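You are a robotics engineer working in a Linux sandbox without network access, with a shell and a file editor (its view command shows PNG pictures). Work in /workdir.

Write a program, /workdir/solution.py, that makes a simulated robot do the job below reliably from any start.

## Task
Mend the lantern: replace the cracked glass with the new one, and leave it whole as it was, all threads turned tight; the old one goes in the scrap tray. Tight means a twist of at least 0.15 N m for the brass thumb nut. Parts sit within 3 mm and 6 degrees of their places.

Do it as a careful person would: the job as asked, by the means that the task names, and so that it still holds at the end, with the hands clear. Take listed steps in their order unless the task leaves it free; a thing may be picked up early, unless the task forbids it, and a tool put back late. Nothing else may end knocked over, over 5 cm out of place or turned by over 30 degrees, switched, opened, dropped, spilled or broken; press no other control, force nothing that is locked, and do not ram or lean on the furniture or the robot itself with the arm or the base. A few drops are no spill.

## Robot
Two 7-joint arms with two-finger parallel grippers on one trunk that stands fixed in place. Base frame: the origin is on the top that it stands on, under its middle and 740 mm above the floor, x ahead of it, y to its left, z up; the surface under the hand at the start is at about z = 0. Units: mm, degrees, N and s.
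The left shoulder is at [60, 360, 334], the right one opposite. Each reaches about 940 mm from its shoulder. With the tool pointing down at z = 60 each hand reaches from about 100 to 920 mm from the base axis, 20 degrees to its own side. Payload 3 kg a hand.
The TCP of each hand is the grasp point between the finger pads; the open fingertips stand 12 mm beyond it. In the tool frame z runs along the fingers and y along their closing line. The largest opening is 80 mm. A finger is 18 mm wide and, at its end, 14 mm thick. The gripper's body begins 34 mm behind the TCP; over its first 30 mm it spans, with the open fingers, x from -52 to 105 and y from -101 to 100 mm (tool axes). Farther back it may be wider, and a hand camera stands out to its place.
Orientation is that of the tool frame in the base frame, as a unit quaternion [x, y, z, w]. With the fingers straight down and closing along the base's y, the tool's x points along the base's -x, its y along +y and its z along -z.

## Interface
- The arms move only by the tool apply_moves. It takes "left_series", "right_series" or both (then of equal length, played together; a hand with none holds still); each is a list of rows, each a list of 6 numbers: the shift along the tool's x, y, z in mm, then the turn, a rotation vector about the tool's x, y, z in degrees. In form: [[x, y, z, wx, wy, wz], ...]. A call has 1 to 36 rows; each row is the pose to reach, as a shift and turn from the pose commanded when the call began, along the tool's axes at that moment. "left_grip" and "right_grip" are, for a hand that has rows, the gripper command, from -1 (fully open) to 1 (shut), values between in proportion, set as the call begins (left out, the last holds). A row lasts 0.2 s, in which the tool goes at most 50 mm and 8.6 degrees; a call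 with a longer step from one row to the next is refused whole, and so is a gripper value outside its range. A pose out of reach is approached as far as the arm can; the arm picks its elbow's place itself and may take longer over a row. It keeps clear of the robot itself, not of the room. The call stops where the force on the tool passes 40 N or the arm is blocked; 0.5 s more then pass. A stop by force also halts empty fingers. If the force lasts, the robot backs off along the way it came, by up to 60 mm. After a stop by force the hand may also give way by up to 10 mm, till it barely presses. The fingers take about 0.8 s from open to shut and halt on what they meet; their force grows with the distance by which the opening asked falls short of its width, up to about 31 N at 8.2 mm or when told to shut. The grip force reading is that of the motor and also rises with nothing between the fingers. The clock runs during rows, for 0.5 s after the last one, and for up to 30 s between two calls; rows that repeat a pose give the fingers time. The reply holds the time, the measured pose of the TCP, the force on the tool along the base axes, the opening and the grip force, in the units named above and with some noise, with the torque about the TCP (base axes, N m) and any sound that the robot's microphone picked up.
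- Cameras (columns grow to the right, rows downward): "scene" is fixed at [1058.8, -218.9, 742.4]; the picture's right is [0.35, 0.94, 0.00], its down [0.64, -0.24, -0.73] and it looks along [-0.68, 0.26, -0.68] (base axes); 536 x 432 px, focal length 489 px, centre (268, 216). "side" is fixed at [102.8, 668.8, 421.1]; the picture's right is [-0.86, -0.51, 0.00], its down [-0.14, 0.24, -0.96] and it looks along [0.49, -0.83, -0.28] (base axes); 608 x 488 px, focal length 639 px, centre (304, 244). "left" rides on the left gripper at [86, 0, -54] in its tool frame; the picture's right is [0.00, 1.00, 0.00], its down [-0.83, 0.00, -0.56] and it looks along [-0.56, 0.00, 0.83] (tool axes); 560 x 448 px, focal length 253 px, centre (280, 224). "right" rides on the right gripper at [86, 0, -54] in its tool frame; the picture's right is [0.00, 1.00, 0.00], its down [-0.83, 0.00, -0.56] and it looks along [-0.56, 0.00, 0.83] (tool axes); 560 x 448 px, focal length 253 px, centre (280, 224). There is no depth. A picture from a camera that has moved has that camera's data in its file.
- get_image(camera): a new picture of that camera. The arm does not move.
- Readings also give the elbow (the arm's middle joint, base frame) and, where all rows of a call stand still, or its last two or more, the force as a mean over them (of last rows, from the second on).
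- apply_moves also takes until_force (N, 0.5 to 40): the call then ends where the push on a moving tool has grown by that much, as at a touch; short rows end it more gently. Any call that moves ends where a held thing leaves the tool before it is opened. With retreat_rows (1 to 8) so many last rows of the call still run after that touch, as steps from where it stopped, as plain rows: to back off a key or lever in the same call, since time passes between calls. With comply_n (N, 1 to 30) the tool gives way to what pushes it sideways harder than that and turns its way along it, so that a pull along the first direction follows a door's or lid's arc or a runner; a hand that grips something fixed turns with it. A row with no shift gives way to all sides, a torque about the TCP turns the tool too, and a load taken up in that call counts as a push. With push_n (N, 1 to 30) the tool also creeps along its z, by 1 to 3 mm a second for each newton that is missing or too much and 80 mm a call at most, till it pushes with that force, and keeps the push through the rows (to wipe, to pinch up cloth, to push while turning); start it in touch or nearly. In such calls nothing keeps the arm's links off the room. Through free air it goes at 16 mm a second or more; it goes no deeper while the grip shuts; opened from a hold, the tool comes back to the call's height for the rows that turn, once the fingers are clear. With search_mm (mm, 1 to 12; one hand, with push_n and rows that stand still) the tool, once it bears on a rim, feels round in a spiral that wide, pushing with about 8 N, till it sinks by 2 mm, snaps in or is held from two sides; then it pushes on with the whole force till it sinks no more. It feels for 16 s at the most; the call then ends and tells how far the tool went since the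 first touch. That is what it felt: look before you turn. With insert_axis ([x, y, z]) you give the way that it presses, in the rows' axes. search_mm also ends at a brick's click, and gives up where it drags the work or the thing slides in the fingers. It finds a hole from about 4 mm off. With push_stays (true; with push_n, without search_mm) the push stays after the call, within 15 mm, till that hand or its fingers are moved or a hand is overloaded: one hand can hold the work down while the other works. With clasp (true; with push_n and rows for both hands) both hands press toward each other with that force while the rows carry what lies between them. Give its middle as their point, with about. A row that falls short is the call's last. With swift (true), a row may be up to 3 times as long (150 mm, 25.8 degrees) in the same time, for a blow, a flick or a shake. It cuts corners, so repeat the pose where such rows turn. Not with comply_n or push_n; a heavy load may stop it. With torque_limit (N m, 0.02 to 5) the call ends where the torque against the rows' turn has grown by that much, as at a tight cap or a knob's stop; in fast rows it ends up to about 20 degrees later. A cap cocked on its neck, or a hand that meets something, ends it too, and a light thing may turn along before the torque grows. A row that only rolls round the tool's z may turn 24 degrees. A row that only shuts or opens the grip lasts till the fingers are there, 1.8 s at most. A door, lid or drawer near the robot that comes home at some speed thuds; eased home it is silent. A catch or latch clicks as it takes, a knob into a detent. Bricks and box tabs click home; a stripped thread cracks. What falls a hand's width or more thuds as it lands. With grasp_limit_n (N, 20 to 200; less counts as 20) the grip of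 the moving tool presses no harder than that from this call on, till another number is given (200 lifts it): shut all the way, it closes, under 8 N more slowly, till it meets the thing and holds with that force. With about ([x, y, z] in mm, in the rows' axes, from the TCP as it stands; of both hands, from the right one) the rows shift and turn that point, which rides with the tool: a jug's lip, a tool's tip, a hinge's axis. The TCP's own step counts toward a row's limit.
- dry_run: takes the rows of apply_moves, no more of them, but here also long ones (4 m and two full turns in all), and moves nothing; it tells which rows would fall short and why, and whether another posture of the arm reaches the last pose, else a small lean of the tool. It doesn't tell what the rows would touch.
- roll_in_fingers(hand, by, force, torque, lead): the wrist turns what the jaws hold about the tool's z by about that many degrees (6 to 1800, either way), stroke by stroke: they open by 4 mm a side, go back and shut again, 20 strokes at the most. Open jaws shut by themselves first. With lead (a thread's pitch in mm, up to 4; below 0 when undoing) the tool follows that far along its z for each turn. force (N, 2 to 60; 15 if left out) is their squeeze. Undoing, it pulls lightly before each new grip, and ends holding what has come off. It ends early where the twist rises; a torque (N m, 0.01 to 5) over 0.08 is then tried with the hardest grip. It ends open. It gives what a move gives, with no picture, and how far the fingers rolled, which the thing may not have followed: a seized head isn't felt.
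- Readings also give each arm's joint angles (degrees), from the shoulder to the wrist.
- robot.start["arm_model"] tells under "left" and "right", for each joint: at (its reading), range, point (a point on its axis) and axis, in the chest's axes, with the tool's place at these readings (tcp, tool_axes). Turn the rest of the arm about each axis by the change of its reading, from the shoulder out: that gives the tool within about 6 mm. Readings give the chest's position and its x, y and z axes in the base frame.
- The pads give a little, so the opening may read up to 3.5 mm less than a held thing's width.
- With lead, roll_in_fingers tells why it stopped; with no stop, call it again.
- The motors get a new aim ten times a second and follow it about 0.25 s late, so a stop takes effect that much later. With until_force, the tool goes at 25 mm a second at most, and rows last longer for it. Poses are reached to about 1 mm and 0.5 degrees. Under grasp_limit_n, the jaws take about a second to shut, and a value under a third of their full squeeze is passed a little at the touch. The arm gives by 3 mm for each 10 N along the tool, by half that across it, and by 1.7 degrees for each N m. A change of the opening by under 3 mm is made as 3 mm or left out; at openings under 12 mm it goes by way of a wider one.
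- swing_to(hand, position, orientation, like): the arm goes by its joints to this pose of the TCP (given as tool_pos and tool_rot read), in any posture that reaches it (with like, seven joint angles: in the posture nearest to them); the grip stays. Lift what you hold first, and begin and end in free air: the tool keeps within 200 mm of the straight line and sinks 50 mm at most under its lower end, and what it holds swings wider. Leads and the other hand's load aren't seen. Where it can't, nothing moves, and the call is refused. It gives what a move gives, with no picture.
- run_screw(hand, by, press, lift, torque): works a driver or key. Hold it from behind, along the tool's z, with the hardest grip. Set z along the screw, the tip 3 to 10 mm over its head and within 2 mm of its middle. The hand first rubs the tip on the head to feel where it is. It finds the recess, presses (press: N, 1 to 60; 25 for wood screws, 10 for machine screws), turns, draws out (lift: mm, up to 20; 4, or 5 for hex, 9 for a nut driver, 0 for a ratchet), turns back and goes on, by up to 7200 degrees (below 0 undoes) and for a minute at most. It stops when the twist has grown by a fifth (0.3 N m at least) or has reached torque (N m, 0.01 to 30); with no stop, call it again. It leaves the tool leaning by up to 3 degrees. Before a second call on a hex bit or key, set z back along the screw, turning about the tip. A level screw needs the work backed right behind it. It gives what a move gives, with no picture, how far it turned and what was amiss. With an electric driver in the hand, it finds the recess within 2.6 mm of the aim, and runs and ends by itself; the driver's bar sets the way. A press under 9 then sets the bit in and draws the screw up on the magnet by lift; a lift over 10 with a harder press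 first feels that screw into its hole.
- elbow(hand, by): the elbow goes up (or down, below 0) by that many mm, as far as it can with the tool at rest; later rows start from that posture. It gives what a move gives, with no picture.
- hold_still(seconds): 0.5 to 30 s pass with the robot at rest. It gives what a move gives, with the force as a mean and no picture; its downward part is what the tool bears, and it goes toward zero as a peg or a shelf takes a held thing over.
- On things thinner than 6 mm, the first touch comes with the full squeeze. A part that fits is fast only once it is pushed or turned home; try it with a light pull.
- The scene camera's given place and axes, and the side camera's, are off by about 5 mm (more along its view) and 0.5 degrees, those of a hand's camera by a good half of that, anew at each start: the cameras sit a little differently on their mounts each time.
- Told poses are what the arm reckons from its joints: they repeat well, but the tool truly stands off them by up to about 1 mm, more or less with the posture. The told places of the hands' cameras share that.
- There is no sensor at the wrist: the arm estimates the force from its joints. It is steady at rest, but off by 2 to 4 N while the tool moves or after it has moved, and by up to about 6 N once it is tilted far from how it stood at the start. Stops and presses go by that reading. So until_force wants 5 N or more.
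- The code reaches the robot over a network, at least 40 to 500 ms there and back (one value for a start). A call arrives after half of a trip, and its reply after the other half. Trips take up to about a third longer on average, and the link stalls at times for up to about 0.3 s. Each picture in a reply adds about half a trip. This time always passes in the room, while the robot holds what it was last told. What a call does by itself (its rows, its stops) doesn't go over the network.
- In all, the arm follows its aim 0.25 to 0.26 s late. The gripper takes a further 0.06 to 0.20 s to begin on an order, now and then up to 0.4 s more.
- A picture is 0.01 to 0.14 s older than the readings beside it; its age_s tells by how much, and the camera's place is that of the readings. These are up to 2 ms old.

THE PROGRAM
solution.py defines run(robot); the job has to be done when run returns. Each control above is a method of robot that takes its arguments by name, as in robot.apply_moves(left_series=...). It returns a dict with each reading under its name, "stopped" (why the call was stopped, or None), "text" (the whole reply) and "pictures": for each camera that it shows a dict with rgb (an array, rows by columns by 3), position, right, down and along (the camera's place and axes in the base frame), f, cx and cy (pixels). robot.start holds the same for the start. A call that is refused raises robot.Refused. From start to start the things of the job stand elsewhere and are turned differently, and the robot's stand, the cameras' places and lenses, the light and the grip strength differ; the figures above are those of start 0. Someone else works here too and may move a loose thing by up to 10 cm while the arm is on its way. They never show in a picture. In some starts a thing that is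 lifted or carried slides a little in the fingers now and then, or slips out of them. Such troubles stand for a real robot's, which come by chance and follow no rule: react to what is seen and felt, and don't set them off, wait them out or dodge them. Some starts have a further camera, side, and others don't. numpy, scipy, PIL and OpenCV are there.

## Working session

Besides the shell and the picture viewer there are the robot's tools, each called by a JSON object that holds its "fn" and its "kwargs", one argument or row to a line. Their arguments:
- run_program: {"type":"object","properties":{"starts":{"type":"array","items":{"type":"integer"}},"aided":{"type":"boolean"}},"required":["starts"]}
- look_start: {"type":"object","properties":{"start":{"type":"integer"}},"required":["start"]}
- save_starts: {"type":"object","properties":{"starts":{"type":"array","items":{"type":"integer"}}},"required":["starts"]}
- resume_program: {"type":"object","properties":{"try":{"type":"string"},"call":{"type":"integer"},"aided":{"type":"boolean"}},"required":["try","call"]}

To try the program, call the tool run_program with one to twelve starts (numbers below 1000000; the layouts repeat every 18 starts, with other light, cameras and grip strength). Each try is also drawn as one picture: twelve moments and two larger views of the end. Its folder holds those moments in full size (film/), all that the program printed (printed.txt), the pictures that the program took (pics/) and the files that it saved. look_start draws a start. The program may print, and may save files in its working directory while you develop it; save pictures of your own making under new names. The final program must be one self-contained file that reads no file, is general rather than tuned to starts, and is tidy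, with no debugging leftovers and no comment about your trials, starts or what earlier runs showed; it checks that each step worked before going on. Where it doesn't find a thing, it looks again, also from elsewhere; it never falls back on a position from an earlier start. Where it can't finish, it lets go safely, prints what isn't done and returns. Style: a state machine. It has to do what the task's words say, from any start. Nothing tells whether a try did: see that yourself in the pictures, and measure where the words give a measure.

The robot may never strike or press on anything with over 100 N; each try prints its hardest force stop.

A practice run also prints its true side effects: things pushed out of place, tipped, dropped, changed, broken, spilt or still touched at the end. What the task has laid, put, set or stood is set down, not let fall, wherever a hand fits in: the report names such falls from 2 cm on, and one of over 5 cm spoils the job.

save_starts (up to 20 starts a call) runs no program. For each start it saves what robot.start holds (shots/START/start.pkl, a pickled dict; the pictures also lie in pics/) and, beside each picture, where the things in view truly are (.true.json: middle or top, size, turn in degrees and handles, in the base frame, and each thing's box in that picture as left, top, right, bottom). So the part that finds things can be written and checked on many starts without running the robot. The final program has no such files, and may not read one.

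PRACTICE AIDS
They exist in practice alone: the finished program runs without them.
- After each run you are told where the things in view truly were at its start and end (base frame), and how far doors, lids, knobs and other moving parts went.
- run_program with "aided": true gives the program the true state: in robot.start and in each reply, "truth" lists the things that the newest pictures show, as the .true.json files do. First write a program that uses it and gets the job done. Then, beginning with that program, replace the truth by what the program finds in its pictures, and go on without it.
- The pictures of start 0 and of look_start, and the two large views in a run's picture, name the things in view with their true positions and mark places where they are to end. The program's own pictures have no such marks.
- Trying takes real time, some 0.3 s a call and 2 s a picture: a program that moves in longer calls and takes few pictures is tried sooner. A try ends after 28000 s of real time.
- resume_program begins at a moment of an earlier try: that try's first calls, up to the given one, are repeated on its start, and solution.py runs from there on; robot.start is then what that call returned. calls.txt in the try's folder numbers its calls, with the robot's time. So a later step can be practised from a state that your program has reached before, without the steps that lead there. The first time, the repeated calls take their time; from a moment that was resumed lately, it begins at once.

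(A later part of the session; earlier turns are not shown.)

```bash
cd /workdir && cat dev/p5_job.py
```

```text
# ---------------------------------------------------------------------------------- the job

class State(Enum):
    """The states of the job; each value names the method that does the state's work."""
    SURVEY = "survey"
    UNSCREW = "unscrew"
    PICK_UP = "pick_up"
    PUT_ASIDE = "put_aside"
    SCRAP = "scrap"
    SEAT_GLASS = "seat_glass"
    SEAT_ROOF = "seat_roof"
    SET_NUT = "set_nut"
    TIGHTEN = "tighten"
    SEARCH = "search"
    INSPECT = "inspect"
    DONE = "done"


class Job(Workplace):
    """The state machine.  Each state checks its own work; the next follows from where the parts are."""
    MAX_TROUBLES, STROKE, STROKE_OPENING = 6, 35, 32.0
    SEATING_TWIST, TIGHT_TWIST, LAST_TURN = 0.25, 0.2, 10.0

    def __init__(self, robot):
        super().__init__(robot)
        self.surveyed = self.inspected = False

    def next_state(self):
        """The state that is due, and the part that it works on."""
        if not self.surveyed:
            return State.SURVEY, None
        due = self.part_due()
        for arm in self.arms:
            part = arm.load
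            if part is self.old and self.serves(arm, self.tray.place):
                return State.SCRAP, part
            if part and part is due and self.goes_in(part) and arm is self.main and not part.askew:
                return {self.new: State.SEAT_GLASS, self.roof: State.SEAT_ROOF}.get(part, State.SET_NUT), part
            if part:
                return State.PUT_ASIDE, part
        for part in self.parts:
            if part.where is Where.LOST:
                return State.SEARCH, part
        if due is None:
            return (State.DONE if self.inspected else State.INSPECT), None
        if due in self.nuts and due.where is Where.LANTERN:
            return (State.TIGHTEN if self.goes_in(due) else State.UNSCREW), due
        return State.PICK_UP, due

    def goes_in(self, part):
        """Whether a part's way is into the lantern, and not out of it."""
        return part is self.new or (part is not self.old and self.new.where is Where.LANTERN)

    def part_due(self):
        if self.new.where is not Where.LANTERN:
            due = [part for part in self.nuts + [self.roof] if part.where is Where.LANTERN]
        else:
            due = []
        due += [self.old] if self.old.where is not Where.TRAY else []
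        due += [part for part in (self.new, self.roof) if part.where is not Where.LANTERN]
        due += [nut for nut in self.nuts if not nut.tight]
        return due[0] if due else None

    def run(self):
        troubles = Counter()
        state, part = self.next_state()
        while state is not State.DONE:
            try:
                getattr(self, state.value)(part)
            except Trouble as trouble:
                print(f"{state.name}: {trouble}")
                troubles[state, part] += 1
                self.recover()
                if troubles[state, part] >= self.MAX_TROUBLES:
                    return self.give_up()
            state, part = self.next_state()
        print("The lantern is mended, and the cracked glass is in the tray.")

    @staticmethod
    def serves(arm, place):
        return arm.spans(Pose.downward(at_height(place, 100), arm.polar(place)[1])) and arm.polar(place)[0] < 750

    # ------------------------------------------------------------------ looking the job over

    def survey(self, _):
        fixed = [self.view(name) for name in self.fixed]
        pose, score = find_lantern(fixed + [self.view(arm.side) for arm in self.arms])
        centre = pose.place if score > 0.35 else WORK_CENTRE
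        self.main = min(self.arms, key=lambda arm: not self.serves(arm, centre))
        arm, other = self.main, self.other(self.main)
        self.park(other, other.parkings(centre)[-1])
        views = self.overview(arm, centre)
        pose, score = find_lantern(views)
        if score < 0.35:
            raise Trouble("the lantern is not in sight")
        arm.camera.wood = np.median([view.wood for view in views], axis=0)
        self.lantern = Pose.upright(pose.place, find_rod_line(views, pose.place))
        self.table = TableMap(views + fixed, pose.place)
        leaflet, score = find_leaflet(views + fixed, pose)
        self.leaflet = leaflet if score > 0.2 else None
        self.lantern = self.calibrate(arm, self.lantern_shape(), self.lantern, STANDING_TURNED, 240.0, views)
        if not self.find_tray(views + fixed, pose.place, 450.0):
            raise Trouble("the tray is not in sight")
        self.find(self.new, views, pose.place, 450.0)
        self.surveyed = True

    def search(self, part):
        centre = part.pose.place if part.pose else self.lantern.place
        arm = self.main
        views = self.overview(arm, centre)
        if not self.find(part, views, centre, 450.0):
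            raise Trouble(f"the {part.name} is not in sight")

    # ------------------------------------------------------------------ picking up and setting down

    def grasp_yaws(self, arm, part):
        pose = self.pose_of(part)
        yaws = self.yaws_at(arm, pose.place)
        if part is self.roof:
            return sorted(pose.yaw + np.array([90.0, -90.0]), key=lambda yaw: abs(arm.roll(Pose.downward(pose.place, yaw)) + 45))
        return self.between_rods(arm) if part.where is Where.LANTERN else yaws

    def between_rods(self, arm):
        """Yaws at which the fingers go down beside the glass and clear of the rods."""
        yaws = [self.lantern.yaw + end + swing for swing in (22, -22, 10, -10, 0) for end in (0, 180)]
        return sorted(yaws, key=lambda yaw: abs(arm.roll(Pose.downward(self.lantern.place, yaw)) + 45) > 140)

    def take(self, arm, part, pose):
        """Notes that the hand holds a part that stands at the pose."""
        if not part.fits(arm.opening):
            raise Trouble(f"the fingers missed the {part.name}")
        yaw = pose.yaw if part is self.roof else arm.pose.yaw
        part.held = arm.pose.inverse() * Pose.upright(pose.place, yaw)
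        part.pose, part.where, part.askew, arm.load = pose, Where.HAND, False, part

    def let_go(self, arm, where, rise=None):
        """Opens the hand and lifts it clear of the part."""
        part, arm.load = arm.load, None
        pose = arm.pose * part.held
        part.pose, part.where = Pose.upright(at_height(pose.place, TRAY_FLOOR * (where is Where.TRAY)), pose.yaw), where
        arm.grip(min(part.opening, part.width + 20))
        if rise != 0:
            arm.move(arm.aim.raised(part.height - part.grip + 60), 12.0)

    def pick_up(self, part):
        goal = self.tray if part is self.old else self.lantern
        arm = min([self.main, self.other(self.main)],
                  key=lambda arm: (not self.serves(arm, self.pose_of(part).place), not self.serves(arm, goal.place)))
        if part.where is Where.LANTERN:
            arm = self.main
        if not arm.camera.calibrated:
            part.pose = self.calibrate(arm, part.shape, part.pose, (2, 2, 0, 0, 0, 0), part.height + 110)
        for _ in range(3):
            place = self.pose_of(part).place + part.grip * UP
            blocks = self.blocks([part, "lantern"] if part.where is Where.LANTERN else [part])
            poses = [Pose.downward(place, yaw) for yaw in self.grasp_yaws(arm, part)]
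            yaw = self.go(arm, self.clear_choices(arm, poses, part.opening, 75.0, blocks), part.opening)[0].yaw
            if self.measure(arm, part) < 6.0:
                break
        else:
            raise Trouble(f"the {part.name} does not stay put")
        pose = self.pose_of(part)
        if part is self.roof:
            yaw = pose.yaw + 90 * np.sign(wrap(yaw - pose.yaw))
        arm.settle(Pose.downward(pose.place + (part.height + 22) * UP, yaw))
        if arm.feel(part.grip - part.height - 22, 5.0, 7.0):
            raise Trouble(f"the hand met something on its way down to the {part.name}")
        if self.measure(arm, part) > 4.0:
            raise Trouble(f"the {part.name} has moved")
        pose = self.pose_of(part)
        arm.settle(Pose.downward(pose.place + part.grip * UP, yaw))
        arm.grip(0.0)
        inside = part.where is Where.LANTERN
        self.take(arm, part, pose)
        rise = (CANDLE_TOP + 10 - FOOT_H if part is self.old else 26.0) if inside else 16.0
        if arm.feel(rise, 5.0, 12.0):
            arm.feel(pose.place[2] + part.grip - arm.pose.place[2], 3.0)
            self.let_go(arm, Where.LANTERN if inside else Where.TABLE)
            raise Trouble(f"the {part.name} sticks")
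        self.measure_load(arm, self.view(arm.side))

    @staticmethod
    def holding_at(arm, place, yaw):
        """The pose of a hand with the given yaw in which its load stands at a place.

        The load is upright, unless the hand would have to lean down to the table for that.
        """
        held = arm.load.held
        lean = np.cross(held.axes[:, 2], -UP)
        angle = min(180.0 - held.tilt, 8.0 + 0.4 * arm.load.grip)
        pose = Pose.downward(np.zeros(3), yaw) * Pose(np.zeros(3), turn(angle * lean / max(length(lean), 1e-9)))
        return pose.shifted(place - pose(held.place))

    @staticmethod
    def underside(arm):
        """The height of the load's lowest point."""
        carried = arm.pose * arm.load.held
        return carried.place[2] - arm.load.radius * np.sin(np.radians(max(carried.tilt - 1.5, 0.0)))

    def lower(self, arm, z, slack=5.0):
        """Lowers the load till it bears on something, and gives how far over the height z that is."""
        gap = self.underside(arm) - z
        touched = gap > slack + 4 and arm.feel(slack + 3 - gap, 3.0, 7.0)
        if not touched and not arm.feel(z - slack - self.underside(arm), 1.2, 6.0):
            return -slack
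        return self.underside(arm) - z

    def set_down(self, arm, place, where):
        part = arm.load
        self.measure_load(arm, self.view(arm.side))
        arm.move(self.holding_at(arm, at_height(place, max(self.underside(arm), place[2] + 15)), arm.aim.yaw))
        gap = self.lower(arm, place[2], 8.0)
        if abs(gap) > 4.0:
            self.measure_load(arm, self.view(arm.side))
        if gap <= -8.0 or abs(self.underside(arm) - place[2]) > 7.5 or (arm.pose * part.held).tilt > 10.0 + 300.0 / part.height:
            raise Trouble(f"the {part.name} does not come to stand")
        self.let_go(arm, where)

    def put_aside(self, part):
        arm = next(arm for arm in self.arms if arm.load is part)
        arms = self.arms if part in (self.old, self.new) and (part is self.old or arm is not self.main) else [arm]
        blocks = self.blocks() + [post(self.tray.place, 45.0, TRAY_FLOOR + GLASS_H)]
        if part in self.nuts and self.roof.where is Where.LANTERN:
            keep_free = [post(place, ROOF_R + 10, 5.0) for place in self.free_spots(self.roof, arms, blocks)[:1]]
        else:
            keep_free = []
        choices = []
        for place in self.free_spots(part, arms, blocks + keep_free)[:400]:
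            poses = [self.holding_at(arm, place, yaw) for yaw in self.yaws_at(arm, place)]
            clear = [pose for pose in poses if arm.spans(pose) and lift_needed(arm.discs(pose, part.opening), blocks, 20.0) < 0]
            choices += [[pose.raised(25.0), pose] for pose in clear[:2] if len(clear) > 2]
            if len(choices) > 12:
                break
        pose = self.go(arm, choices)[1]
        self.set_down(arm, (pose * part.held).place, Where.TABLE)
        self.measure(arm, part)

    def scrap(self, part):
        arm = next(arm for arm in self.arms if arm.load is part)
        for _ in range(3):
            place = at_height(self.tray.place, TRAY_FLOOR)
            poses = [self.holding_at(arm, place, yaw) for yaw in self.yaws_at(arm, place)]
            self.go(arm, self.clear_choices(arm, poses, arm.WIDE, TRAY_H + 15, self.blocks(["tray"])))
            if not self.find_tray([self.view(arm.side)], place, 130.0):
                raise Trouble("the tray is not in sight")
            if length(self.tray.place[:2] - place[:2]) < 15:
                break
        self.set_down(arm, at_height(self.tray.place, TRAY_FLOOR), Where.TRAY)

    # ------------------------------------------------------------------ fitting parts into the lantern

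    def check_load(self, arm, view):
        self.measure_load(arm, view)
        if arm.load.askew:
            raise Trouble(f"the {arm.load.name} has slid in the fingers")

    def seat(self, arm, yaw, over, tolerance):
        """Lowers the load onto its seat from a height over it; where it catches on a rim, feels for the way in."""
        part = arm.load
        place = self.lantern(part.seat)
        arm.settle(self.holding_at(arm, place + over * UP, yaw))
        if self.lower(arm, place[2]) > tolerance:
            arm.play([arm.aim] * 2, push_n=6.0, search_mm=3.5)
        self.measure_load(arm, self.view(arm.side))
        carried = arm.pose * part.held
        if abs(self.underside(arm) - place[2]) > tolerance or length(carried.place - place) > 5.0 or carried.tilt > 5.0:
            part.askew = True
            arm.feel(place[2] + over - self.underside(arm), 4.0, 12.0)
            raise Trouble(f"the {part.name} does not go into its place")
        self.let_go(arm, Where.LANTERN)

    def seat_glass(self, part):
        arm, over = self.main, CANDLE_TOP + 18 - FOOT_H
        poses = [self.holding_at(arm, self.lantern(part.seat), yaw) for yaw in self.between_rods(arm)]
        yaw = self.go(arm, [[pose.raised(over), pose] for pose in poses])[0].yaw
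        view = self.view(arm.side)
        self.check_load(arm, view)
        if self.measure_lantern(view) > 6.0:
            raise Trouble("the lantern has moved")
        self.seat(arm, yaw, over, 3.0)

    def seat_roof(self, part):
        arm, over = self.main, ROD_TOP + 8 - COLLAR_TOP
        poses = [Pose.upright(self.lantern(part.seat), self.lantern.yaw + end) * part.held.inverse() for end in (0, 180)]
        pose = self.go(arm, [[pose.raised(over + 15), pose] for pose in poses])[0]
        end = 180.0 * (abs(wrap((pose * part.held).yaw - self.lantern.yaw)) > 90)
        if self.try_go(arm, [[pose.shifted(back * heading(pose.yaw) + 10 * UP)] for back in (95, 75)]):
            if self.measure_lantern(self.view(arm.side)) > 6.0:
                raise Trouble("the lantern has moved")
            self.go(arm, [[pose]])
        self.check_load(arm, self.view(arm.side))
        self.seat(arm, (Pose.upright(np.zeros(3), self.lantern.yaw + end) * part.held.inverse()).yaw, over, 2.5)

    # ------------------------------------------------------------------ the nuts

    def go_over_rod(self, nut, rise, opening=None):
        """Takes the hand over a nut's rod, and gives the least and greatest yaw that it can roll to there.

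        The camera stays on the outside: so the hand's body passes beside the chimney's ring.
        """
        arm, rod = self.main, self.lantern(nut.seat)
        place, middle = rod + nut.grip * UP, float(bearing(self.lantern.place - rod))
        yaws = [middle + swing for swing in range(-self.STROKE, self.STROKE + 1, 5)
                if arm.spans(Pose.downward(place, middle + swing))]
        ranges = [(low, high) for low in yaws[::2] for high in yaws[::-2] if high - low >= 25]
        ranges.sort(key=lambda ends: ends[0] - ends[1])
        choices = [[Pose.downward(place + rise * UP, low), Pose.downward(place, low), Pose.downward(place, (low + high) / 2),
                    Pose.downward(place, high), Pose.downward(place + rise * UP, high)] for low, high in ranges]
        return ranges[choices.index(self.go(arm, choices, opening))]

    def roll_and_view(self, yaw):
        arm = self.main
        arm.play(arm.rolled(yaw) + arm.rolled(yaw)[-1:])
        return self.view(arm.side)

    def centre_on(self, nut, yaw):
        """Measures a nut on its rod while the open hand rolls to a yaw; gives where its underside is."""
        first = self.view(self.main.side)
        if abs(self.turn_about(nut, first)) > 8.0:
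            raise Trouble("the lantern has turned")
        result = fit([first, self.roll_and_view(yaw)], NUT, self.pose_of(nut), SCREWED, 6.0)
        if not result.good:
            raise Trouble("the nut is not on its rod")
        nut.seat[2] = np.clip(result.pose.place[2], NUT_SEAT, THREAD_TOP)
        shift = at_height(result.pose.place - self.lantern(nut.seat), 0)
        self.lantern = self.lantern.shifted(shift)
        if length(shift) > 5.0:
            raise Trouble("the lantern has moved")
        return self.lantern(nut.seat)

    def reach_round(self, nut, tighten):
        """Brings the open fingers down round a nut; gives the yaws at which strokes begin and end."""
        arm = self.main
        low, high = self.go_over_rod(nut, 65.0, self.STROKE_OPENING + 6)
        if self.measure_lantern(self.view(arm.side)) > 5.0:
            low, high = self.go_over_rod(nut, 65.0)
        begin, end = (high, low) if tighten else (low, high)
        arm.settle(Pose.downward(self.lantern(nut.seat) + (nut.grip + 28) * UP, end))
        place = self.centre_on(nut, begin)
        arm.settle(Pose.downward(place + (nut.grip + 16) * UP, begin))
        if arm.feel(-16.0, 3.0, 7.0):
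            raise Trouble("the hand met something on its way down to the nut")
        return begin, end

    def pinch(self, nut, poses=()):
        """Shuts the fingers on a nut, and goes on through the poses."""
        arm = self.main
        arm.play([arm.aim] + list(poses), 0.0)
        if not nut.fits(arm.opening):
            raise Trouble("the fingers missed the nut")

    def roll_back(self, begin, rise=0.0):
        arm = self.main
        arm.play([arm.aim] + [pose.raised(rise) for pose in arm.rolled(begin)], self.STROKE_OPENING)

    def regrip(self, nut, begin):
        """Opens, rolls back, and centres the hand on the nut again."""
        arm = self.main
        arm.grip(self.STROKE_OPENING)
        arm.settle(Pose.downward(self.centre_on(nut, begin) + nut.grip * UP, begin))

    def comes_off(self):
        """Pulls lightly at the nut in the fingers: they rise only with a nut that is free."""
        arm, start = self.main, self.main.aim
        height = arm.pose.place[2]
        arm.move(start.raised(2.5))
        if arm.pose.place[2] - height > 1.4 and not arm.feel(18.0, 2.5, 7.0):
            return True
        arm.move(start)
        return False

    def loosen(self, nut, begin, end):
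        """The first strokes, made slowly: quick ones would take the whole lantern along."""
        arm = self.main
        for _ in range(int(60 / abs(end - begin)) + 1):
            self.pinch(nut)
            arm.play(arm.rolled(end, 3.5))
            along = self.turn_about(nut, self.view(arm.side))
            if along > 8.0:
                arm.play(arm.rolled(end - along, 3.5))
                self.turn_about(nut, self.view(arm.side))
                raise Trouble("the lantern turns along with the nut")
            self.roll_back(begin)

    def unscrew(self, nut):
        arm = self.main
        begin, end = self.reach_round(nut, tighten=False)
        self.loosen(nut, begin, end)
        for _ in range(16):
            self.pinch(nut, arm.rolled(end))
            for _ in range(int(270 / abs(end - begin))):
                self.roll_back(begin)
                self.pinch(nut, arm.rolled(end))
            grip = arm.pose
            if nut.seat[2] > THREAD_TOP - 2.0 and self.comes_off():
                self.take(arm, nut, Pose.upright(self.lantern(nut.seat) + arm.pose.place - grip.place))
                self.measure_load(arm, self.view(arm.side))
                return
            self.regrip(nut, begin)
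        raise Trouble("the nut does not come off")

    def set_nut(self, nut):
        arm = self.main
        nut.seat[2] = THREAD_TOP
        low, high = self.go_over_rod(nut, 60.0)
        if self.measure_lantern(self.view(arm.side)) > 5.0:
            low, high = self.go_over_rod(nut, 60.0)
        arm.settle(self.holding_at(arm, at_height(self.lantern(nut.seat), ROD_TOP + 20), low))
        views = [self.view(arm.side), self.roll_and_view(high)]
        self.check_load(arm, views[1])
        tip = fit(views, ROD_TIP, Pose.upright(at_height(self.lantern(nut.seat), 0)), STANDING, 4.0)
        if not tip.good:
            raise Trouble("the rod's tip is not to be seen")
        self.lantern = self.lantern.shifted(at_height(tip.pose.place - self.lantern(nut.seat), 0))
        self.seat(arm, high, ROD_TOP + 3 - THREAD_TOP, 2.0)

    def screw_in(self, nut, end):
        """One stroke inward.  Where the twist rises, gives the nut a last turn, lets go, and tells the twist it bore.

        The hand backs off a little after a stop, which eases the nut: so the last turn is made without a limit.
        """
        arm = self.main
        self.pinch(nut)
        if not arm.play([pose.raised(-0.5) for pose in arm.rolled(end, 8.0)], torque_limit=self.SEATING_TWIST):
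            return None
        if wrap(arm.aim.yaw - end) < self.LAST_TURN:
            return 0.0
        arm.play(arm.rolled(arm.aim.yaw - self.LAST_TURN, 2.5))
        twist = arm.reading("wrist_torque")[2]
        arm.grip(self.STROKE_OPENING)
        return twist - arm.reading("wrist_torque")[2]

    def tighten(self, nut):
        arm = self.main
        begin, end = self.reach_round(nut, tighten=True)
        for _ in range(int(1500 / abs(end - begin))):
            twist = self.screw_in(nut, end)
            for _ in range(int(270 / abs(end - begin)) if nut.seat[2] > NUT_SEAT + 1.5 else 0):
                if twist is None:
                    self.roll_back(begin, 0.5)
                    twist = self.screw_in(nut, end)
            self.regrip(nut, begin)
            if twist is not None and twist >= self.TIGHT_TWIST and nut.seat[2] < NUT_SEAT + 1.0:
                nut.seat[2], nut.tight = NUT_SEAT, True
                arm.move(arm.aim.raised(70.0), 12.0)
                return
        raise Trouble("the nut does not get tight")

    # ------------------------------------------------------------------ ending

    def inspect(self, _):
        self.overview(self.main, self.lantern.place)
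        self.inspected = True

    def recover(self):
        """Takes stock of the hands after a trouble, and lifts them out of it."""
        for arm in self.arms:
            if arm.parked:
                continue
            if arm.load and not arm.load.fits(arm.opening):
                arm.load.pose, arm.load.where = Pose.upright(at_height(arm.pose.place, 0)), Where.LOST
                arm.load = None
            try:
                arm.aim = arm.pose
                if not arm.load and arm.opening < 40:
                    arm.grip(arm.opening + 10)
                rise = lift_needed(arm.discs(arm.aim, arm.opening), self.blocks(), arm.MARGIN)
                arm.feel(float(np.clip(rise, 10.0, 150.0)), 5.0, 15.0)
            except Trouble as trouble:
                print(f"RECOVER: {trouble}")

    def give_up(self):
        print("Not done.")


def run(robot):
    Job(robot).run()
```

```bash
cd /workdir && cat dev/p0_head.py dev/p3_arm.py
```

```text
"""Mend the lantern: nuts off, roof off, old glass to the tray, new glass in, roof on, nuts tight.

Lengths are in mm and angles in degrees, in the base frame unless said otherwise.  The "yaw" of a
hand that points down is the direction in which its camera looks.
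"""
import copy
from collections import Counter, namedtuple
from enum import Enum

import cv2
import numpy as np
from scipy import ndimage
from scipy.spatial.transform import Rotation

# The parts.  A part's own frame has its origin in the middle of its underside.
FOOT_R, FOOT_EDGE, FOOT_H = 70.8, 10.0, 18.0
SEAT_R, SEAT_TOP, CANDLE_R, CANDLE_TOP = 33.0, 26.0, 18.0, 76.0
ROD_OFFSET, ROD_R, COLLAR_R, COLLAR_TOP, THREAD_TOP, ROD_TOP = 55.0, 3.0, 8.0, 128.0, 137.0, 142.0
ROOF_R, ROOF_T, ROOF_HOLE_R, CHIMNEY_R, CHIMNEY_TOP, ROOF_H = 70.8, 3.0, 4.1, 14.0, 47.0, 65.0
NUT_R, NUT_H, NUT_HOLE_R, PITCH = 12.6, 12.0, 3.1, 1.0
NUT_SEAT = COLLAR_TOP + ROOF_T
GLASS_R, GLASS_BORE_R, GLASS_H, GLASS_BANDS = 28.0, 24.3, 110.0, ((15.0, 20.0), (91.4, 96.4))
TRAY_SIZE, TRAY_FLOOR, TRAY_H = (150.0, 130.0), 4.0, 35.0
LEAFLET_SIZE = (420.0, 193.0, 265.0)
MAST = ((0.0, 0.0, 20.0), (-140.0, 0.0, 750.0), 45.0)

UP = np.array([0.0, 0.0, 1.0])


# ---------------------------------------------------------------------------------- geometry

def wrap(angle):
    return (angle + 180.0) % 360.0 - 180.0


def heading(angle):
    """Level unit vector(s) at the given angle(s)."""
    a = np.radians(angle)
    return np.stack([np.cos(a), np.sin(a), np.zeros_like(a)], -1)


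def bearing(vector):
    return np.degrees(np.arctan2(vector[..., 1], vector[..., 0]))


def length(vector):
    return np.linalg.norm(vector, axis=-1)


def at_height(point, z):
    return np.array([point[0], point[1], z], float)


def turn(rotation_vector):
    return Rotation.from_rotvec(rotation_vector, degrees=True).as_matrix()


def ring(radius, z, count, centre=(0.0, 0.0)):
    return at_height(centre, z) + radius * heading(np.arange(count) * 360.0 / count)


def grid(centre, reach, step):
    """Points of a level square grid about a centre."""
    ticks = np.arange(-reach, reach + step / 2, step)
    x, y = np.meshgrid(ticks + centre[0], ticks + centre[1], indexing="ij")
    return np.stack([x.ravel(), y.ravel(), np.zeros(x.size)], -1)


class Pose:
    """A place and an orientation."""

    def __init__(self, place, axes=None):
        self.place = np.array(place, float)
        self.axes = np.eye(3) if axes is None else np.array(axes, float)

    @staticmethod
    def upright(place, yaw=0.0):
        return Pose(place, turn(yaw * UP))

    @staticmethod
    def downward(place, yaw):
        """The pose of a hand that points straight down."""
        return Pose(place, turn(yaw * UP) @ np.diag([-1.0, 1.0, -1.0]))

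    def __call__(self, points):
        return np.asarray(points) @ self.axes.T + self.place

    def __mul__(self, other):
        return Pose(self(other.place), self.axes @ other.axes)

    def inverse(self):
        return Pose(-self.place @ self.axes, self.axes.T)

    def shifted(self, by):
        return Pose(self.place + by, self.axes)

    def raised(self, by):
        return self.shifted(by * UP)

    @property
    def yaw(self):
        return float(bearing(self.axes[:, 1]) - 90.0)

    @property
    def tilt(self):
        return float(np.degrees(np.arccos(np.clip(self.axes[2, 2], -1, 1))))



# ---------------------------------------------------------------------------------- clearance

# What stands in the room: a rectangle widened by a radius, whose top rises from front to back.
Block = namedtuple("Block", "pose half_x half_y radius front back")


def post(place, radius, top):
    return Block(Pose.upright(at_height(place, 0)), 0.0, 0.0, radius, top, top)


def lift_needed(discs, blocks, margin):
    """How far level discs (x, y, z, radius) must rise to clear the blocks; below 0 where they do."""
    floor = np.full(discs.shape[:-1], -1000.0)
    reach = discs[..., 3] + margin
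    for block in blocks:
        local = block.pose.inverse()(discs[..., :3])
        near = length((abs(local[..., :2]) - [block.half_x, block.half_y]).clip(0)) < block.radius + reach
        part = ((local[..., 1] + reach + block.half_y) / max(2 * block.half_y, 1.0)).clip(0, 1)
        floor = np.where(near, np.maximum(floor, block.front + (block.back - block.front) * part), floor)
    return (floor + 0.6 * margin - discs[..., 2]).max(-1)


# ---------------------------------------------------------------------------------- the arms

class Trouble(Exception):
    """A step did not work."""


def line(start, end, step, turn_step=7.5):
    """Poses along the straight way from a pose (left out) to another."""
    shift = end.place - start.place
    rotation = Rotation.from_matrix(end.axes @ start.axes.T).as_rotvec(degrees=True)
    count = int(max(length(shift) / step, length(rotation) / turn_step)) + 1
    return [Pose(start.place + t * shift, turn(t * rotation) @ start.axes) for t in np.arange(1, count + 1) / count]


class Arm:
    """One arm with its hand and camera.  The aim is the pose last commanded."""
    UPPER_ARM, FOREARM, WRIST_BACK, WRIST_UP = 326.6, 392.8, 88.0, 207.0
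    MAX_ROWS, WIDE, MARGIN, SLIDE = 36, 80.0, 14.0, 9.0

    def __init__(self, robot, readings, side):
        self.robot, self.readings, self.side = robot, readings, side
        self.outward = 1.0 if side == "left" else -1.0
        model = readings["arm_model"][side]
        self.shoulder = Pose(readings["chest position"], np.array(readings["chest axes"]).T)(model["point"][1])
        self.roll_range = model["range"][6]
        self.camera, self.aim, self.load, self.parked = Camera(), self.pose, None, None

    def reading(self, name):
        return np.array(self.readings[f"{self.side}_{name}"], float)

    @property
    def pose(self):
        return Pose(self.reading("tool_pos"), Rotation.from_quat(self.reading("tool_rot")).as_matrix())

    @property
    def opening(self):
        return float(self.reading("grip_width"))

    def polar(self, place):
        """Distance and direction of a place from the shoulder, seen from above."""
        offset = at_height(place, 0) - at_height(self.shoulder, 0)
        return float(length(offset)), float(bearing(offset))

    def roll(self, pose):
        """About what the last joint reads at a pose."""
        middle = np.mean(self.roll_range)
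        return middle + wrap(self.outward * (pose.yaw - self.polar(pose.place)[1]) - middle)

    def wrist(self, pose):
        return pose([0, 0, -self.WRIST_UP]) - self.WRIST_BACK * heading(self.polar(pose.place)[1])

    def spans(self, pose):
        """Whether a pose lies in the arm's range, the rest of the robot left aside."""
        return (self.polar(pose.place)[0] > 270 and 265 < length(self.wrist(pose) - self.shoulder) < 700
                and self.roll_range[0] + 3 < self.roll(pose) < self.roll_range[1] - 3)

    def limbs(self, whole):
        """The arm's fixed column or all of it, as it hides things in pictures."""
        foot, elbow, wrist = at_height(self.shoulder, 40), self.reading("elbow"), self.wrist(self.pose)
        limbs = [(foot - [30, 0, 0], foot, 95), (at_height(foot, 100), self.shoulder, 80)]
        if whole:
            limbs += [(self.shoulder, elbow, 80), (elbow, wrist, 70), (wrist, self.pose([0, 0, -60]), 90)]
        return limbs

    def discs(self, pose, opening, slide=0.0):
        """The underside of hand, forearm and load at a pose, if the load slides down by so much."""
        hand = [(0, side * (opening / 2 + out), z, radius) for side in (-1, 1) for out, z, radius in ((7, 12, 11), (17, -10, 14))]
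        hand += [(0, y, -34, 32) for y in np.linspace(-69, 69, 5)]
        hand += [(-26, 0, -34, 26), (55, 0, -34, 26), (80, 0, -34, 26), (0, 0, -80, 60), (0, 0, -105, 90)]
        discs = [np.r_[pose(disc[:3]), disc[3]] for disc in hand]
        wrist = self.wrist(pose)
        span = length(self.shoulder - wrist)
        along = (self.shoulder - wrist) / span
        across = (UP - along * along[2]) / length(along[:2])
        cosine = np.clip((self.FOREARM ** 2 + span ** 2 - self.UPPER_ARM ** 2) / (2 * self.FOREARM * span), -1, 1)
        forearm = cosine * along + np.sqrt(1 - cosine ** 2) * across
        discs += [np.r_[wrist + out * forearm + aside * np.cross(along, across) - 62 * UP, 55]
                  for out in np.linspace(0, self.FOREARM, 6) for aside in ((-75, 0, 75) if out < 170 else (0,))]
        if self.load:
            carried = pose * self.load.held
            sag = self.load.radius * np.sin(np.radians(carried.tilt)) + slide
            discs += [np.r_[carried([0, 0, z]) - sag * UP, self.load.radius] for z in np.linspace(0, self.load.height, 3)]
        return np.array(discs)

    def rows(self, poses):
        rows, last = [], np.zeros(3)
        for pose in poses:
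            step = self.aim.inverse() * pose
            rotation = Rotation.from_matrix(step.axes).as_rotvec(degrees=True)
            other_way = rotation * (1 - 360.0 / max(length(rotation), 1e-9))
            last = min(rotation, other_way, key=lambda way: length(way - last))
            rows.append([round(float(value), 3) + 0.0 for value in np.r_[step.place, last]])
        return rows

    def call(self, control, **arguments):
        try:
            reply = getattr(self.robot, control)(**arguments)
        except self.robot.Refused as refusal:
            raise Trouble(f"{control} was refused: {refusal}") from refusal
        self.readings.update(reply)
        return reply

    def can(self, poses):
        """Whether the robot itself finds a way through the poses in reach and clear of its body."""
        chosen = np.unique(np.linspace(0, len(poses) - 1, self.MAX_ROWS).round().astype(int))
        try:
            reply = self.robot.dry_run(**{f"{self.side}_series": self.rows([poses[i] for i in chosen])})
        except self.robot.Refused:
            return False
        return "every row is in reach" in reply["text"]

    def play(self, poses, opening=None, **options):
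        """Sends the tool through poses.  Tells whether a limit given in the options ended the move."""
        self.parked, feeling = None, bool(options)
        if opening is not None:
            options[f"{self.side}_grip"] = float(np.clip(1 - 2 * opening / self.WIDE, -1, 1))
        for first in range(0, len(poses), self.MAX_ROWS):
            batch = poses[first:first + self.MAX_ROWS]
            reply = self.call("apply_moves", **{f"{self.side}_series": self.rows(batch)}, **options)
            astray = length(self.pose.place - batch[-1].place) > 8.0
            self.aim = self.pose if reply["stopped"] or astray or "push_n" in options else batch[-1]
            if self.load and not self.load.fits(self.opening):
                raise Trouble(f"the {self.load.name} left the fingers")
            if reply["stopped"] and feeling:
                return True
            if reply["stopped"] or (astray and not feeling):
                raise Trouble(f"the {self.side} arm did not get there: {reply['stopped'] or 'out of reach'}")
        return False

    def grip(self, opening):
        self.play([self.aim], opening)

    def move(self, goal, step=25.0):
        self.play(line(self.aim, goal, step) + [goal])

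    def settle(self, goal):
        """Moves to a pose in free air, and corrects for what the arm falls short."""
        for _ in range(3):
            self.aim = self.pose
            self.move(goal, 15.0)
            if length(self.pose.place - goal.place) < 0.35:
                break

    def feel(self, rise, step, force=6.0):
        """Moves up or down till it meets something, and tells whether it did."""
        return self.play(line(self.aim, self.aim.raised(rise), step), until_force=force)

    def rolled(self, yaw, step=23.5):
        """Poses that only roll the hand from its aim to a yaw."""
        angle = wrap(self.aim.yaw - yaw)
        count = int(abs(angle) / step) + 1
        return [self.aim * Pose(np.zeros(3), turn(angle * t * UP)) for t in np.arange(1, count + 1) / count]

    def route(self, goal, blocks, detour, opening):
        """Poses from the aim to a goal: round the shoulder, and over the blocks with a margin.

        A load is carried no higher than it has to be; an empty hand stays up till it is there.
        """
        start, step = self.aim, 24.0 if self.load else 36.0
        (r0, a0), (r1, a1) = self.polar(start.place), self.polar(goal.place)
        spin = a1 - a0 + self.outward * (self.roll(goal) - self.roll(start))
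        leans = [Rotation.from_matrix(Pose.downward(p.place, p.yaw).axes.T @ p.axes).as_rotvec(degrees=True)
                 for p in (start, goal)]
        way = abs(r1 - r0) + np.pi * abs(detour) + np.radians(abs(a1 - a0)) * (max(r0, r1) + abs(detour))
        count = int(max(way / step, (abs(spin) + length(leans[1] - leans[0])) / 8.0)) + 1
        poses = []
        for t in np.linspace(0, 1, count + 1):
            place = self.shoulder + (r0 + t * (r1 - r0) + detour * np.sin(np.pi * t)) * heading(a0 + t * (a1 - a0))
            z = (min if self.load else max)(start.place[2], goal.place[2])
            poses.append(Pose.downward(at_height(place, z), start.yaw + t * spin)
                         * Pose(np.zeros(3), turn(leans[0] + t * (leans[1] - leans[0]))))
        discs = np.array([self.discs(pose, opening, self.SLIDE) for pose in poses])
        lifts = ndimage.maximum_filter1d(lift_needed(discs, blocks, self.MARGIN).clip(0), 3)
        lifts = np.minimum(np.maximum.accumulate(lifts), np.maximum.accumulate(lifts[::-1])[::-1])
        path = [start]
        for pose in [pose.raised(lift) for pose, lift in zip(poses, lifts)] + [goal]:
            rise = pose.place[2] - path[-1].place[2]
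            if abs(rise) > 10.0:
                corner = path[-1].raised(rise) if rise > 0 else pose.raised(-rise)
                path += line(path[-1], corner, 1.3 * step, 8.3) + [corner]
            path += line(path[-1], pose, 1.3 * step, 8.3)
        return path[1:] + [goal]

    def plan(self, poses, blocks, opening):
        """A way to the first of some poses from which the others can be reached too, or None."""
        if not all(self.spans(pose) for pose in poses):
            return None
        far = length(poses[0].place[:2] - self.aim.place[:2]) > 80
        paths = [self.route(poses[0], blocks, detour, opening) for detour in ((0, -90, 90, -180) if far else (0,))]
        paths.sort(key=lambda path: max(pose.place[2] for pose in path) + 1.5 * len(path))
        for path in paths:
            if all(self.spans(pose) for pose in path[2:]) and self.can(path + poses[1:]):
                return path
        return None

    def parkings(self, target):
        """Poses in which this arm leaves a place to the other, the best first.  The last is off to its side.

        For a place close by, it stands in line with it: the shoulder's bulges then do not point toward it.
        """
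        distance, toward = self.polar(target)
        stands = [(angle, radius, z) for angle, radius, z in ((wrap(toward + 180), 600, 500), (toward, 500, 700))
                  if distance < 300 and -60 < self.outward * angle < 115]
        stands.append((self.outward * np.clip(self.outward * toward + 95, 10, 50), 430, 400))
        return [Pose.downward(at_height(self.shoulder + radius * heading(angle), z), angle) for angle, radius, z in stands]

    def park(self, pose):
        self.move(Pose(at_height(self.aim.place, max(self.aim.place[2], 380.0)), self.aim.axes), 36.0)
        posture = [float(-self.outward * pose.yaw), 0.0, 0.0, 100.0, 0.0, 70.0, 0.0]
        self.call("swing_to", hand=self.side, position=pose.place.tolist(),
                  orientation=Rotation.from_matrix(pose.axes).as_quat().tolist(), like=posture)
        self.aim, self.parked = self.pose, pose
```

```bash
cd /workdir && cat dev/p4_place.py dev/p9_dev.py
```

```text
# ---------------------------------------------------------------------------------- the parts

class Where(Enum):
    LANTERN, HAND, TABLE, TRAY, LOST = range(5)


class Part:
    """A loose part.  tiers are its radii up to given heights; grip is the TCP's height over its underside.

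    held is its pose in the tool's frame; it is askew when it needs a new grip before it can be fitted.
    """

    def __init__(self, name, shape, finder, tiers, seat, grip, width, opening):
        self.name, self.shape, self.finder, self.tiers, self.seat = name, shape, finder, tiers, np.array(seat, float)
        self.radius, self.height = tiers[0][0], tiers[-1][1]
        self.grip, self.width, self.opening = grip, width, opening
        self.where, self.pose, self.held, self.askew, self.tight = Where.LANTERN, None, None, False, False

    def fits(self, opening):
        return abs(opening - self.width) < 4.5

    def blocks(self, place):
        return [post(place, radius, place[2] + top) for radius, top in self.tiers]

    def clouds(self, pose):
        return [pose(np.r_[ring(radius + 2, -1, 16), ring(radius + 2, top + 1, 16)]) for radius, top in self.tiers]


def make_nut(end):
    return Part("nut", NUT, find_nut, [(NUT_R, NUT_H)], (end * ROD_OFFSET, 0, NUT_SEAT), 15.0, 23.5, 44.0)


def make_roof():
    tiers = [(ROOF_R, ROOF_T), (35.0, 16.0), (CHIMNEY_R, CHIMNEY_TOP), (10.0, ROOF_H)]
    return Part("roof", ROOF, find_roof, tiers, (0, 0, COLLAR_TOP), 38.0, 27.7, 60.0)


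def make_glass(name, finder):
    return Part(name, GLASS, finder, [(GLASS_R, GLASS_H)], (0, 0, FOOT_H), 97.0, 55.0, 80.0)


# ---------------------------------------------------------------------------------- the workplace

class Workplace:
    """The robot and what it knows of the table: where things are, how to see them and how to get there."""

    def __init__(self, robot):
        self.robot, self.readings = robot, dict(robot.start)
        self.arms = [Arm(robot, self.readings, side) for side in ("right", "left")]
        self.fixed = {name: Camera() for name in ("scene", "side") if name in robot.start["pictures"]}
        self.main = self.arms[0]
        self.nuts, self.roof = [make_nut(1), make_nut(-1)], make_roof()
        self.old = make_glass("cracked glass", find_old_glass)
        self.new = make_glass("new glass", find_new_glass)
        self.new.where = Where.LOST
        self.parts = self.nuts + [self.roof, self.old, self.new]
        self.lantern = self.tray = self.leaflet = self.table = self.roof_spot = None

    def other(self, arm):
        return self.arms[1 - self.arms.index(arm)]

    def pose_of(self, part):
        if part.where is Where.LANTERN:
            return Pose.upright(self.lantern(part.seat), self.lantern.yaw)
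        return part.pose

    def blocks(self, without=()):
        """All that a hand must keep clear of.  without names parts, "lantern" or "tray"."""
        blocks = [post((0, 0), 60.0, 135.0)] + [post(arm.shoulder, 85.0, 100.0) for arm in self.arms]
        if self.leaflet:
            blocks.append(Block(self.leaflet, LEAFLET_SIZE[0] / 2, LEAFLET_SIZE[1] / 2, 12.0, 10.0, LEAFLET_SIZE[2]))
        if self.tray and "tray" not in without:
            blocks.append(Block(self.tray, TRAY_SIZE[0] / 2, TRAY_SIZE[1] / 2, 5.0, TRAY_H, TRAY_H))
        if self.lantern and "lantern" not in without:
            blocks += [post(self.lantern.place, radius, top)
                       for radius, top in ((FOOT_R, FOOT_H), (SEAT_R, SEAT_TOP), (CANDLE_R, CANDLE_TOP))]
            blocks += [post(self.lantern(nut.seat), COLLAR_R, ROD_TOP) for nut in self.nuts]
        for part in self.parts:
            inside = part.where is Where.LANTERN and ("lantern" in without or not self.lantern)
            if part not in without and not inside and part.where not in (Where.HAND, Where.LOST):
                blocks += part.blocks(self.pose_of(part).place)
        return blocks

    def room_for(self, radius, without):
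        """A test of places: on the table, and with room for a thing of that radius."""
        blocks = self.blocks(without)

        def allowed(places):
            discs = np.c_[places, np.full(len(places), radius)][:, None]
            return (self.table.edge_distance(places) > 0) & (lift_needed(discs, blocks, 0.0) < 0)
        return allowed

    # ------------------------------------------------------------------ getting there

    def try_go(self, arm, choices, opening=None):
        """Moves to the first pose of the first choice (a list of poses) that the arm can do all of."""
        blocks = self.blocks()
        for poses in choices:
            path = arm.plan(poses, blocks, arm.opening if opening is None else opening)
            if path:
                arm.play(path, opening)
                return poses
        return None

    def go(self, arm, choices, opening=None):
        """As try_go, but with the other arm making room, in one way after another."""
        poses = self.try_go(arm, choices, opening) if self.other(arm).parked else None
        for parking in self.other(arm).parkings(choices[0][0].place) if choices and not poses else ():
            if self.park(self.other(arm), parking):
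                poses = self.try_go(arm, choices, opening)
            if poses:
                break
        if not poses:
            raise Trouble(f"the {arm.side} arm finds no way")
        return poses

    def park(self, arm, parking):
        """Parks an arm, once the other has backed away from its shoulder.  Tells whether it had to move."""
        if arm.parked and length(arm.parked.place - parking.place) < 30:
            return False
        other = self.other(arm)
        if arm.polar(other.aim.place)[0] < 340:
            distance, toward = other.polar(other.aim.place)
            places = [at_height(other.shoulder + radius * heading(toward), other.aim.place[2])
                      for radius in np.arange(distance, 300, -40)]
            self.try_go(other, [[Pose(place, other.aim.axes)] for place in places if arm.polar(place)[0] > 340])
        arm.park(parking)
        return True

    def yaws_at(self, arm, place):
        """All yaws of the hand at a place, the easiest first."""
        yaws = arm.polar(place)[1] + np.arange(-180.0, 180.0, 15.0)
        return sorted(yaws, key=lambda yaw: abs(wrap(yaw - arm.aim.yaw)) + abs(arm.roll(Pose.downward(place, yaw)) + 20))

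    def clear_choices(self, arm, poses, opening, rise, blocks):
        """For those poses at which the hand is clear: the pose raised, and the pose.  The roomiest come first."""
        choices = []
        for margin in (22.0, 12.0, 5.0):
            clear = [pose for pose in poses if arm.spans(pose) and lift_needed(arm.discs(pose, opening), blocks, margin) < 0]
            poses = [pose for pose in poses if pose not in clear]
            for pose in clear:
                more = lift_needed(arm.discs(pose.raised(rise), opening), self.blocks(), 10.0)
                choices.append([pose.raised(rise + max(more, 0.0)), pose])
        return choices

    # ------------------------------------------------------------------ looking

    def view(self, name):
        picture = self.robot.get_image(camera=name)["pictures"][name]
        limbs = [MAST] + [limb for arm in self.arms for limb in arm.limbs(arm.side != name)]
        for arm in self.arms:
            if arm.side == name:
                load = arm.load.clouds(arm.pose * arm.load.held) if arm.load else ()
                return View(picture, arm.camera, limbs, arm.pose, arm.opening, load)
        return View(picture, self.fixed[name], limbs)

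    def look_round(self, arm, centre, stands, swings):
        """Views of a place from several sides.  stands are heights and distances to stand back, the best first."""
        views = []
        for swing in swings:
            yaws = arm.polar(centre)[1] + swing + np.array([0, -25, 25])
            choices = [[Pose.downward(at_height(centre, z) - back * heading(yaw), yaw)] for z, back in stands for yaw in yaws]
            if self.try_go(arm, choices, arm.WIDE):
                views.append(self.view(arm.side))
        return views

    def overview(self, arm, centre):
        return self.look_round(arm, centre, ((450, 120), (420, 220), (400, 0)), (0, -80, 80))

    def calibrate(self, arm, shape, pose, freedom, height, more_views=()):
        """Learns how a hand's camera sits on its mount, from views round a thing; gives the thing's pose."""
        self.park(self.other(arm), self.other(arm).parkings(pose.place)[0])
        views = self.look_round(arm, pose.place, ((height, 0), (height + 50, 0), (height + 50, 90)), (70, 0, -70))
        result = fit(views + list(more_views), shape, pose, freedom, 12.0, arm.camera) if len(views) > 1 else None
        if not result or not result.good:
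            raise Trouble(f"the {arm.side} camera could not be calibrated")
        return result.pose

    def lantern_shape(self):
        heights = [nut.seat[2] if nut.where is Where.LANTERN else None for nut in self.nuts]
        return lantern_shape(self.roof.where is Where.LANTERN, heights, Where.LANTERN in (self.old.where, self.new.where))

    def measure_lantern(self, view):
        """Brings the lantern's pose up to date, and gives how far it was off."""
        before = self.lantern
        result = fit([view], self.lantern_shape(), before, STANDING_TURNED)
        if not result.good:
            place = (find_lantern if self.roof.where is Where.LANTERN else find_foot)([view], before.place, 130.0)[0].place
            turns = [Pose.upright(place, before.yaw + swing) for swing in range(-42, 43, 6)]
            result = best_fit([view], self.lantern_shape(), turns, STANDING_TURNED, 12.0)
        if not result.good:
            raise Trouble("the lantern is not in sight")
        self.lantern = result.pose
        return max(length(self.lantern(nut.seat) - before(nut.seat)) for nut in self.nuts)

    def turn_about(self, nut, view):
        """How far the lantern has turned about a nut's rod; brings its pose up to date."""
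        rod, shape = at_height(self.lantern(nut.seat), 0), self.lantern_shape()
        foot = shape._replace(edges=shape.edges[:1], enough=0.5)

        def swung(angle):
            return Pose.upright(rod, angle) * self.lantern.shifted(-rod)
        result = fit([view], foot, self.lantern, STANDING)
        if not result.good:
            result = best_fit([view], foot, [swung(angle) for angle in range(-80, 81, 8)], STANDING)
        if not result.good or abs(length(result.pose.place - rod) - ROD_OFFSET) > 4.0:
            raise Trouble("the lantern has moved")
        angle = float(wrap(bearing(result.pose.place - rod) - bearing(self.lantern.place - rod)))
        self.lantern = swung(angle)
        return angle

    def find(self, part, views, centre, reach):
        """Looks for a part that stands on the table, and tells whether it is there."""
        pose, score = part.finder(views, centre, reach, self.room_for(part.radius - 10, [part]))
        if score > 0.1:
            turned = part.pose is not None and abs(wrap(pose.yaw - part.pose.yaw)) > 90
            part.pose, part.where = Pose.upright(pose.place, pose.yaw + 180 * turned), Where.TABLE
        return score > 0.1

    def refine(self, part, view):
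        """Fits the outline of a part on the table to a near view, and tells whether it matches."""
        result = fit([view], part.shape, part.pose, STANDING_TURNED if part is self.roof else STANDING, 6.0)
        if result.good:
            part.pose = result.pose
        return result.good

    def measure(self, arm, part):
        """Brings a part's pose up to date from where the hand is, and gives how far it was off."""
        view, before = self.view(arm.side), self.pose_of(part)
        if part.where is Where.LANTERN:
            return self.measure_lantern(view)
        if not self.refine(part, view) and not any(self.find(part, [view], before.place, reach) and self.refine(part, view)
                                                   for reach in (20.0, 130.0)):
            part.pose, part.where = before, Where.LOST
            raise Trouble(f"the {part.name} is not where it was")
        return length(part.pose.place - before.place)

    def measure_load(self, arm, view):
        """Brings the pose of what a hand holds up to date; it may have slid down and swung between the pads.

        One view hardly tells a nut that has slid down from one that has slid sideways: down is taken as likelier.
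        """
        part, view = arm.load, view.showing_load()
        freedom = (1, 6, 6, 6, 0.5, 6) if part is self.roof else (0.5 if part in self.nuts else 6, 0.5, 6, 0, 6, 0)
        slides = [Pose((0, 0, part.grip / 14 * down), turn((0, swing, 0))) for down in (0, 1, 2) for swing in range(-30, 31, 6)]
        result = fit([view], part.shape, view.tool * part.held, freedom, 5.0)
        if result.support < 0.7:
            result = best_fit([view], part.shape, [view.tool * slide * part.held for slide in slides], freedom, 5.0)
        if result.good:
            part.held = view.tool.inverse() * result.pose
        off_grip = length(part.held(part.grip * UP))
        part.askew = part.askew or not result.good or part.held.tilt < 175.5 or off_grip > 5.0

    def find_tray(self, views, centre, reach):
        pose, score = find_tray(views, centre, reach, self.room_for(55.0, ["tray", self.old]))
        if score > 0.3:
            self.tray = pose
        return score > 0.3

    def free_spots(self, part, arms, blocks):
        """Places on bare table where a part can stand, in range of the given arms: the handiest first."""
        places = grid(self.lantern.place, 400.0, 12.0)
        to_edge = self.table.edge_distance(places) - part.radius
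        fine = (to_edge > 25) & self.table.bare(places[:, None] + ring(part.radius + 8, 0, 12)).all(-1)
        discs = np.c_[places, np.full(len(places), part.radius)][:, None]
        fine &= lift_needed(discs, blocks, 14.0) < 0
        cost = length(places - self.lantern.place) - 1.5 * to_edge.clip(0, 100) + 60 * (lift_needed(discs, blocks, 32.0) > 0)
        for arm in arms:
            distance = length(places - at_height(arm.shoulder, 0))
            fine &= (distance > 320) & (distance < 715)
        for arm in self.arms:
            fine &= length(places - at_height(arm.shoulder, 0)) > 270
        return places[fine][np.argsort(cost[fine])]


# ===== development wrapper (never part of the final program)
import pickle, time as _time, traceback
np.set_printoptions(precision=1, suppress=True, linewidth=250)
_LOG = open('dev.txt', 'w'); _J = [None]; _N = [0]; _VIEWS = []
def log(*a):
    j = _J[0]; print(f"[{_N[0]} t{j.readings['time_s'] if j else 0}]", *a, file=_LOG, flush=True)
def truth(*names):
    t = _J[0].readings.get('truth') or []
    return ' | '.join(f"{x['name'][-9:]} {x.get('centre')} y{x.get('yaw')} t{x.get('tilt')}" for x in t if any(n in x['name'] for n in names))
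class _R:
    def __init__(s, r): s.r = r; s.start = r.start; s.Refused = r.Refused; s.dry = 0
    def __getattr__(s, name):
        def f(**k):
            if name == 'dry_run': s.dry += 1
            try: r = getattr(s.r, name)(**k)
            except s.r.Refused as e:
                _N[0] += 1; log('REFUSED', name, e); raise
            _N[0] += 1
            if name == 'dry_run' and 'every row' not in r['text']: log('   dry', r['text'][:170].replace('\n', ' '))
            if name == 'get_image' and 'truth' in r: _J[0].readings['truth'] = r['truth']
            if name in ('apply_moves', 'swing_to'):
                h = k.get('hand') or ('left' if 'left_series' in k else 'right')
                P = Pose(r[h+'_tool_pos'], Rotation.from_quat(r[h+'_tool_rot']).as_matrix())
                o = {a: b for a, b in k.items() if 'series' not in a and name != 'swing_to'}
                log('   ', h[0], len(k.get(h+'_series', [])), o or '', P.place, f"y{P.yaw:.1f} tilt{180-P.tilt:.1f} F{r[h+'_contact_force']} Tz{r[h+'_wrist_torque'][2]} w{r[h+'_grip_width']} g{r[h+'_grasp_force']}", r['stopped'] or '', [l for l in r['text'].split('\n') if 'sound' in l.lower() or 'heard' in l.lower() or 'out of reach' in l] or '')
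            return r
        return f
_fit = fit
def best_fit(views, shape, poses, freedom, reach=8.0):
    R = [_fit(views, shape, p, freedom, reach) for p in poses]; k = max(range(len(R)), key=lambda i: (R[i].good, R[i].support))
    log('  best_fit', k, 'of', len(R)); return fit(views, shape, poses[k], freedom, reach)
def fit(views, shape, pose, freedom, reach=8.0, camera=None):
    r = _fit(views, shape, pose, freedom, reach, camera)
    name = [k for k, v in globals().items() if v is shape and k.isupper()] or ['LANTERN']
    log('  fit', name[0], [getattr(v, 'n', -1) for v in views], r.pose.place, f"y{r.pose.yaw:.1f} t{r.pose.tilt:.1f} d{r.pose.place-pose.place} s{r.support:.2f}", 'ok' if r.good else 'BAD', camera.mount if camera else '',
        truth({'NUT': 'nut', 'ROOF': 'roof', 'GLASS': 'glass', 'LANTERN': 'foot', 'ROD_TIP': 'foot'}.get(name[0], '?')))
    return r
_view = Workplace.view
def view(self, name):
    v = _view(self, name); v.n = len(_VIEWS)
    _VIEWS.append(dict(n=v.n, call=_N[0], cam=name, jpg=cv2.imencode('.png', v.rgb.astype('u1'))[1], told=(v.told.place, v.told.axes), f=v.focal, c=v.centre, mount=v.camera.mount.copy(), wood=v.camera.wood, limbs=v.limbs,
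                       tool=v.tool and (v.tool.place, v.tool.axes), opening=v.opening, load=v.load, truth=self.readings.get('truth'), state=getattr(self, 'now', None)))
    return v
Workplace.view = view
_next = Job.next_state
def next_state(self):
    s, p = _next(self); self.now = (s.name, p and p.name)
    log('STATE', s.name, p and p.name, 'dry', self.robot.dry, f'real {_time.time()-self.t0:.0f}')
    snap = {k: v for k, v in self.__dict__.items() if k not in ('robot', 'readings')}
    try:
        for a in self.arms: a.robot = a.readings = None
        _SNAPS[_N[0]] = _dump(snap)
    finally:
        for a in self.arms: a.robot, a.readings = self.robot, self.readings
    if STOP_AT and s.name == STOP_AT: return State.DONE, None
    return s, p
Job.next_state = next_state
_SNAPS = {}
_screw = Job.screw_in
def screw_in(self, *a):
    t = _screw(self, *a)
    if t is not None: log('TWIST', round(float(t), 2))
    return t
Job.screw_in = screw_in
def _dump(o):
    import io
    class P(pickle.Pickler):
        def persistent_id(s, x):
            for k, v in globals().items():
                if v is x and (isinstance(x, (type, Shape)) or callable(x)) and getattr(x, '__module__', __name__) == __name__ and not k.startswith('_'): return k
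    b = io.BytesIO(); P(b).dump(o); return b.getvalue()
def _load(b):
    import io
    class U(pickle.Unpickler):
        def persistent_load(s, k): return globals()[k]
    return U(io.BytesIO(b)).load()
_print = print
def print(*a, **k):
    if 'file' not in k: log('PRINT', *a)
    _print(*a, **k)
def run(robot):
    r = _R(robot)
    if RESUME:
        _N[0] = RESUME[0]; j = Job.__new__(Job); j.__dict__.update(_load(RESUME[1]))
        j.robot, j.readings = r, dict(robot.start)
        for a in j.arms: a.robot, a.readings = r, j.readings
    else: j = Job(r)
    j.t0 = _time.time(); _J[0] = j
    try:
        if 'experiment' in globals(): experiment(j)
        else: j.run()
    except Exception:
        log(traceback.format_exc()); _print(traceback.format_exc()[-600:])
    finally:
        pickle.dump(_VIEWS, open('views.pkl', 'wb')); pickle.dump(_SNAPS, open('snaps.pkl', 'wb'))
```

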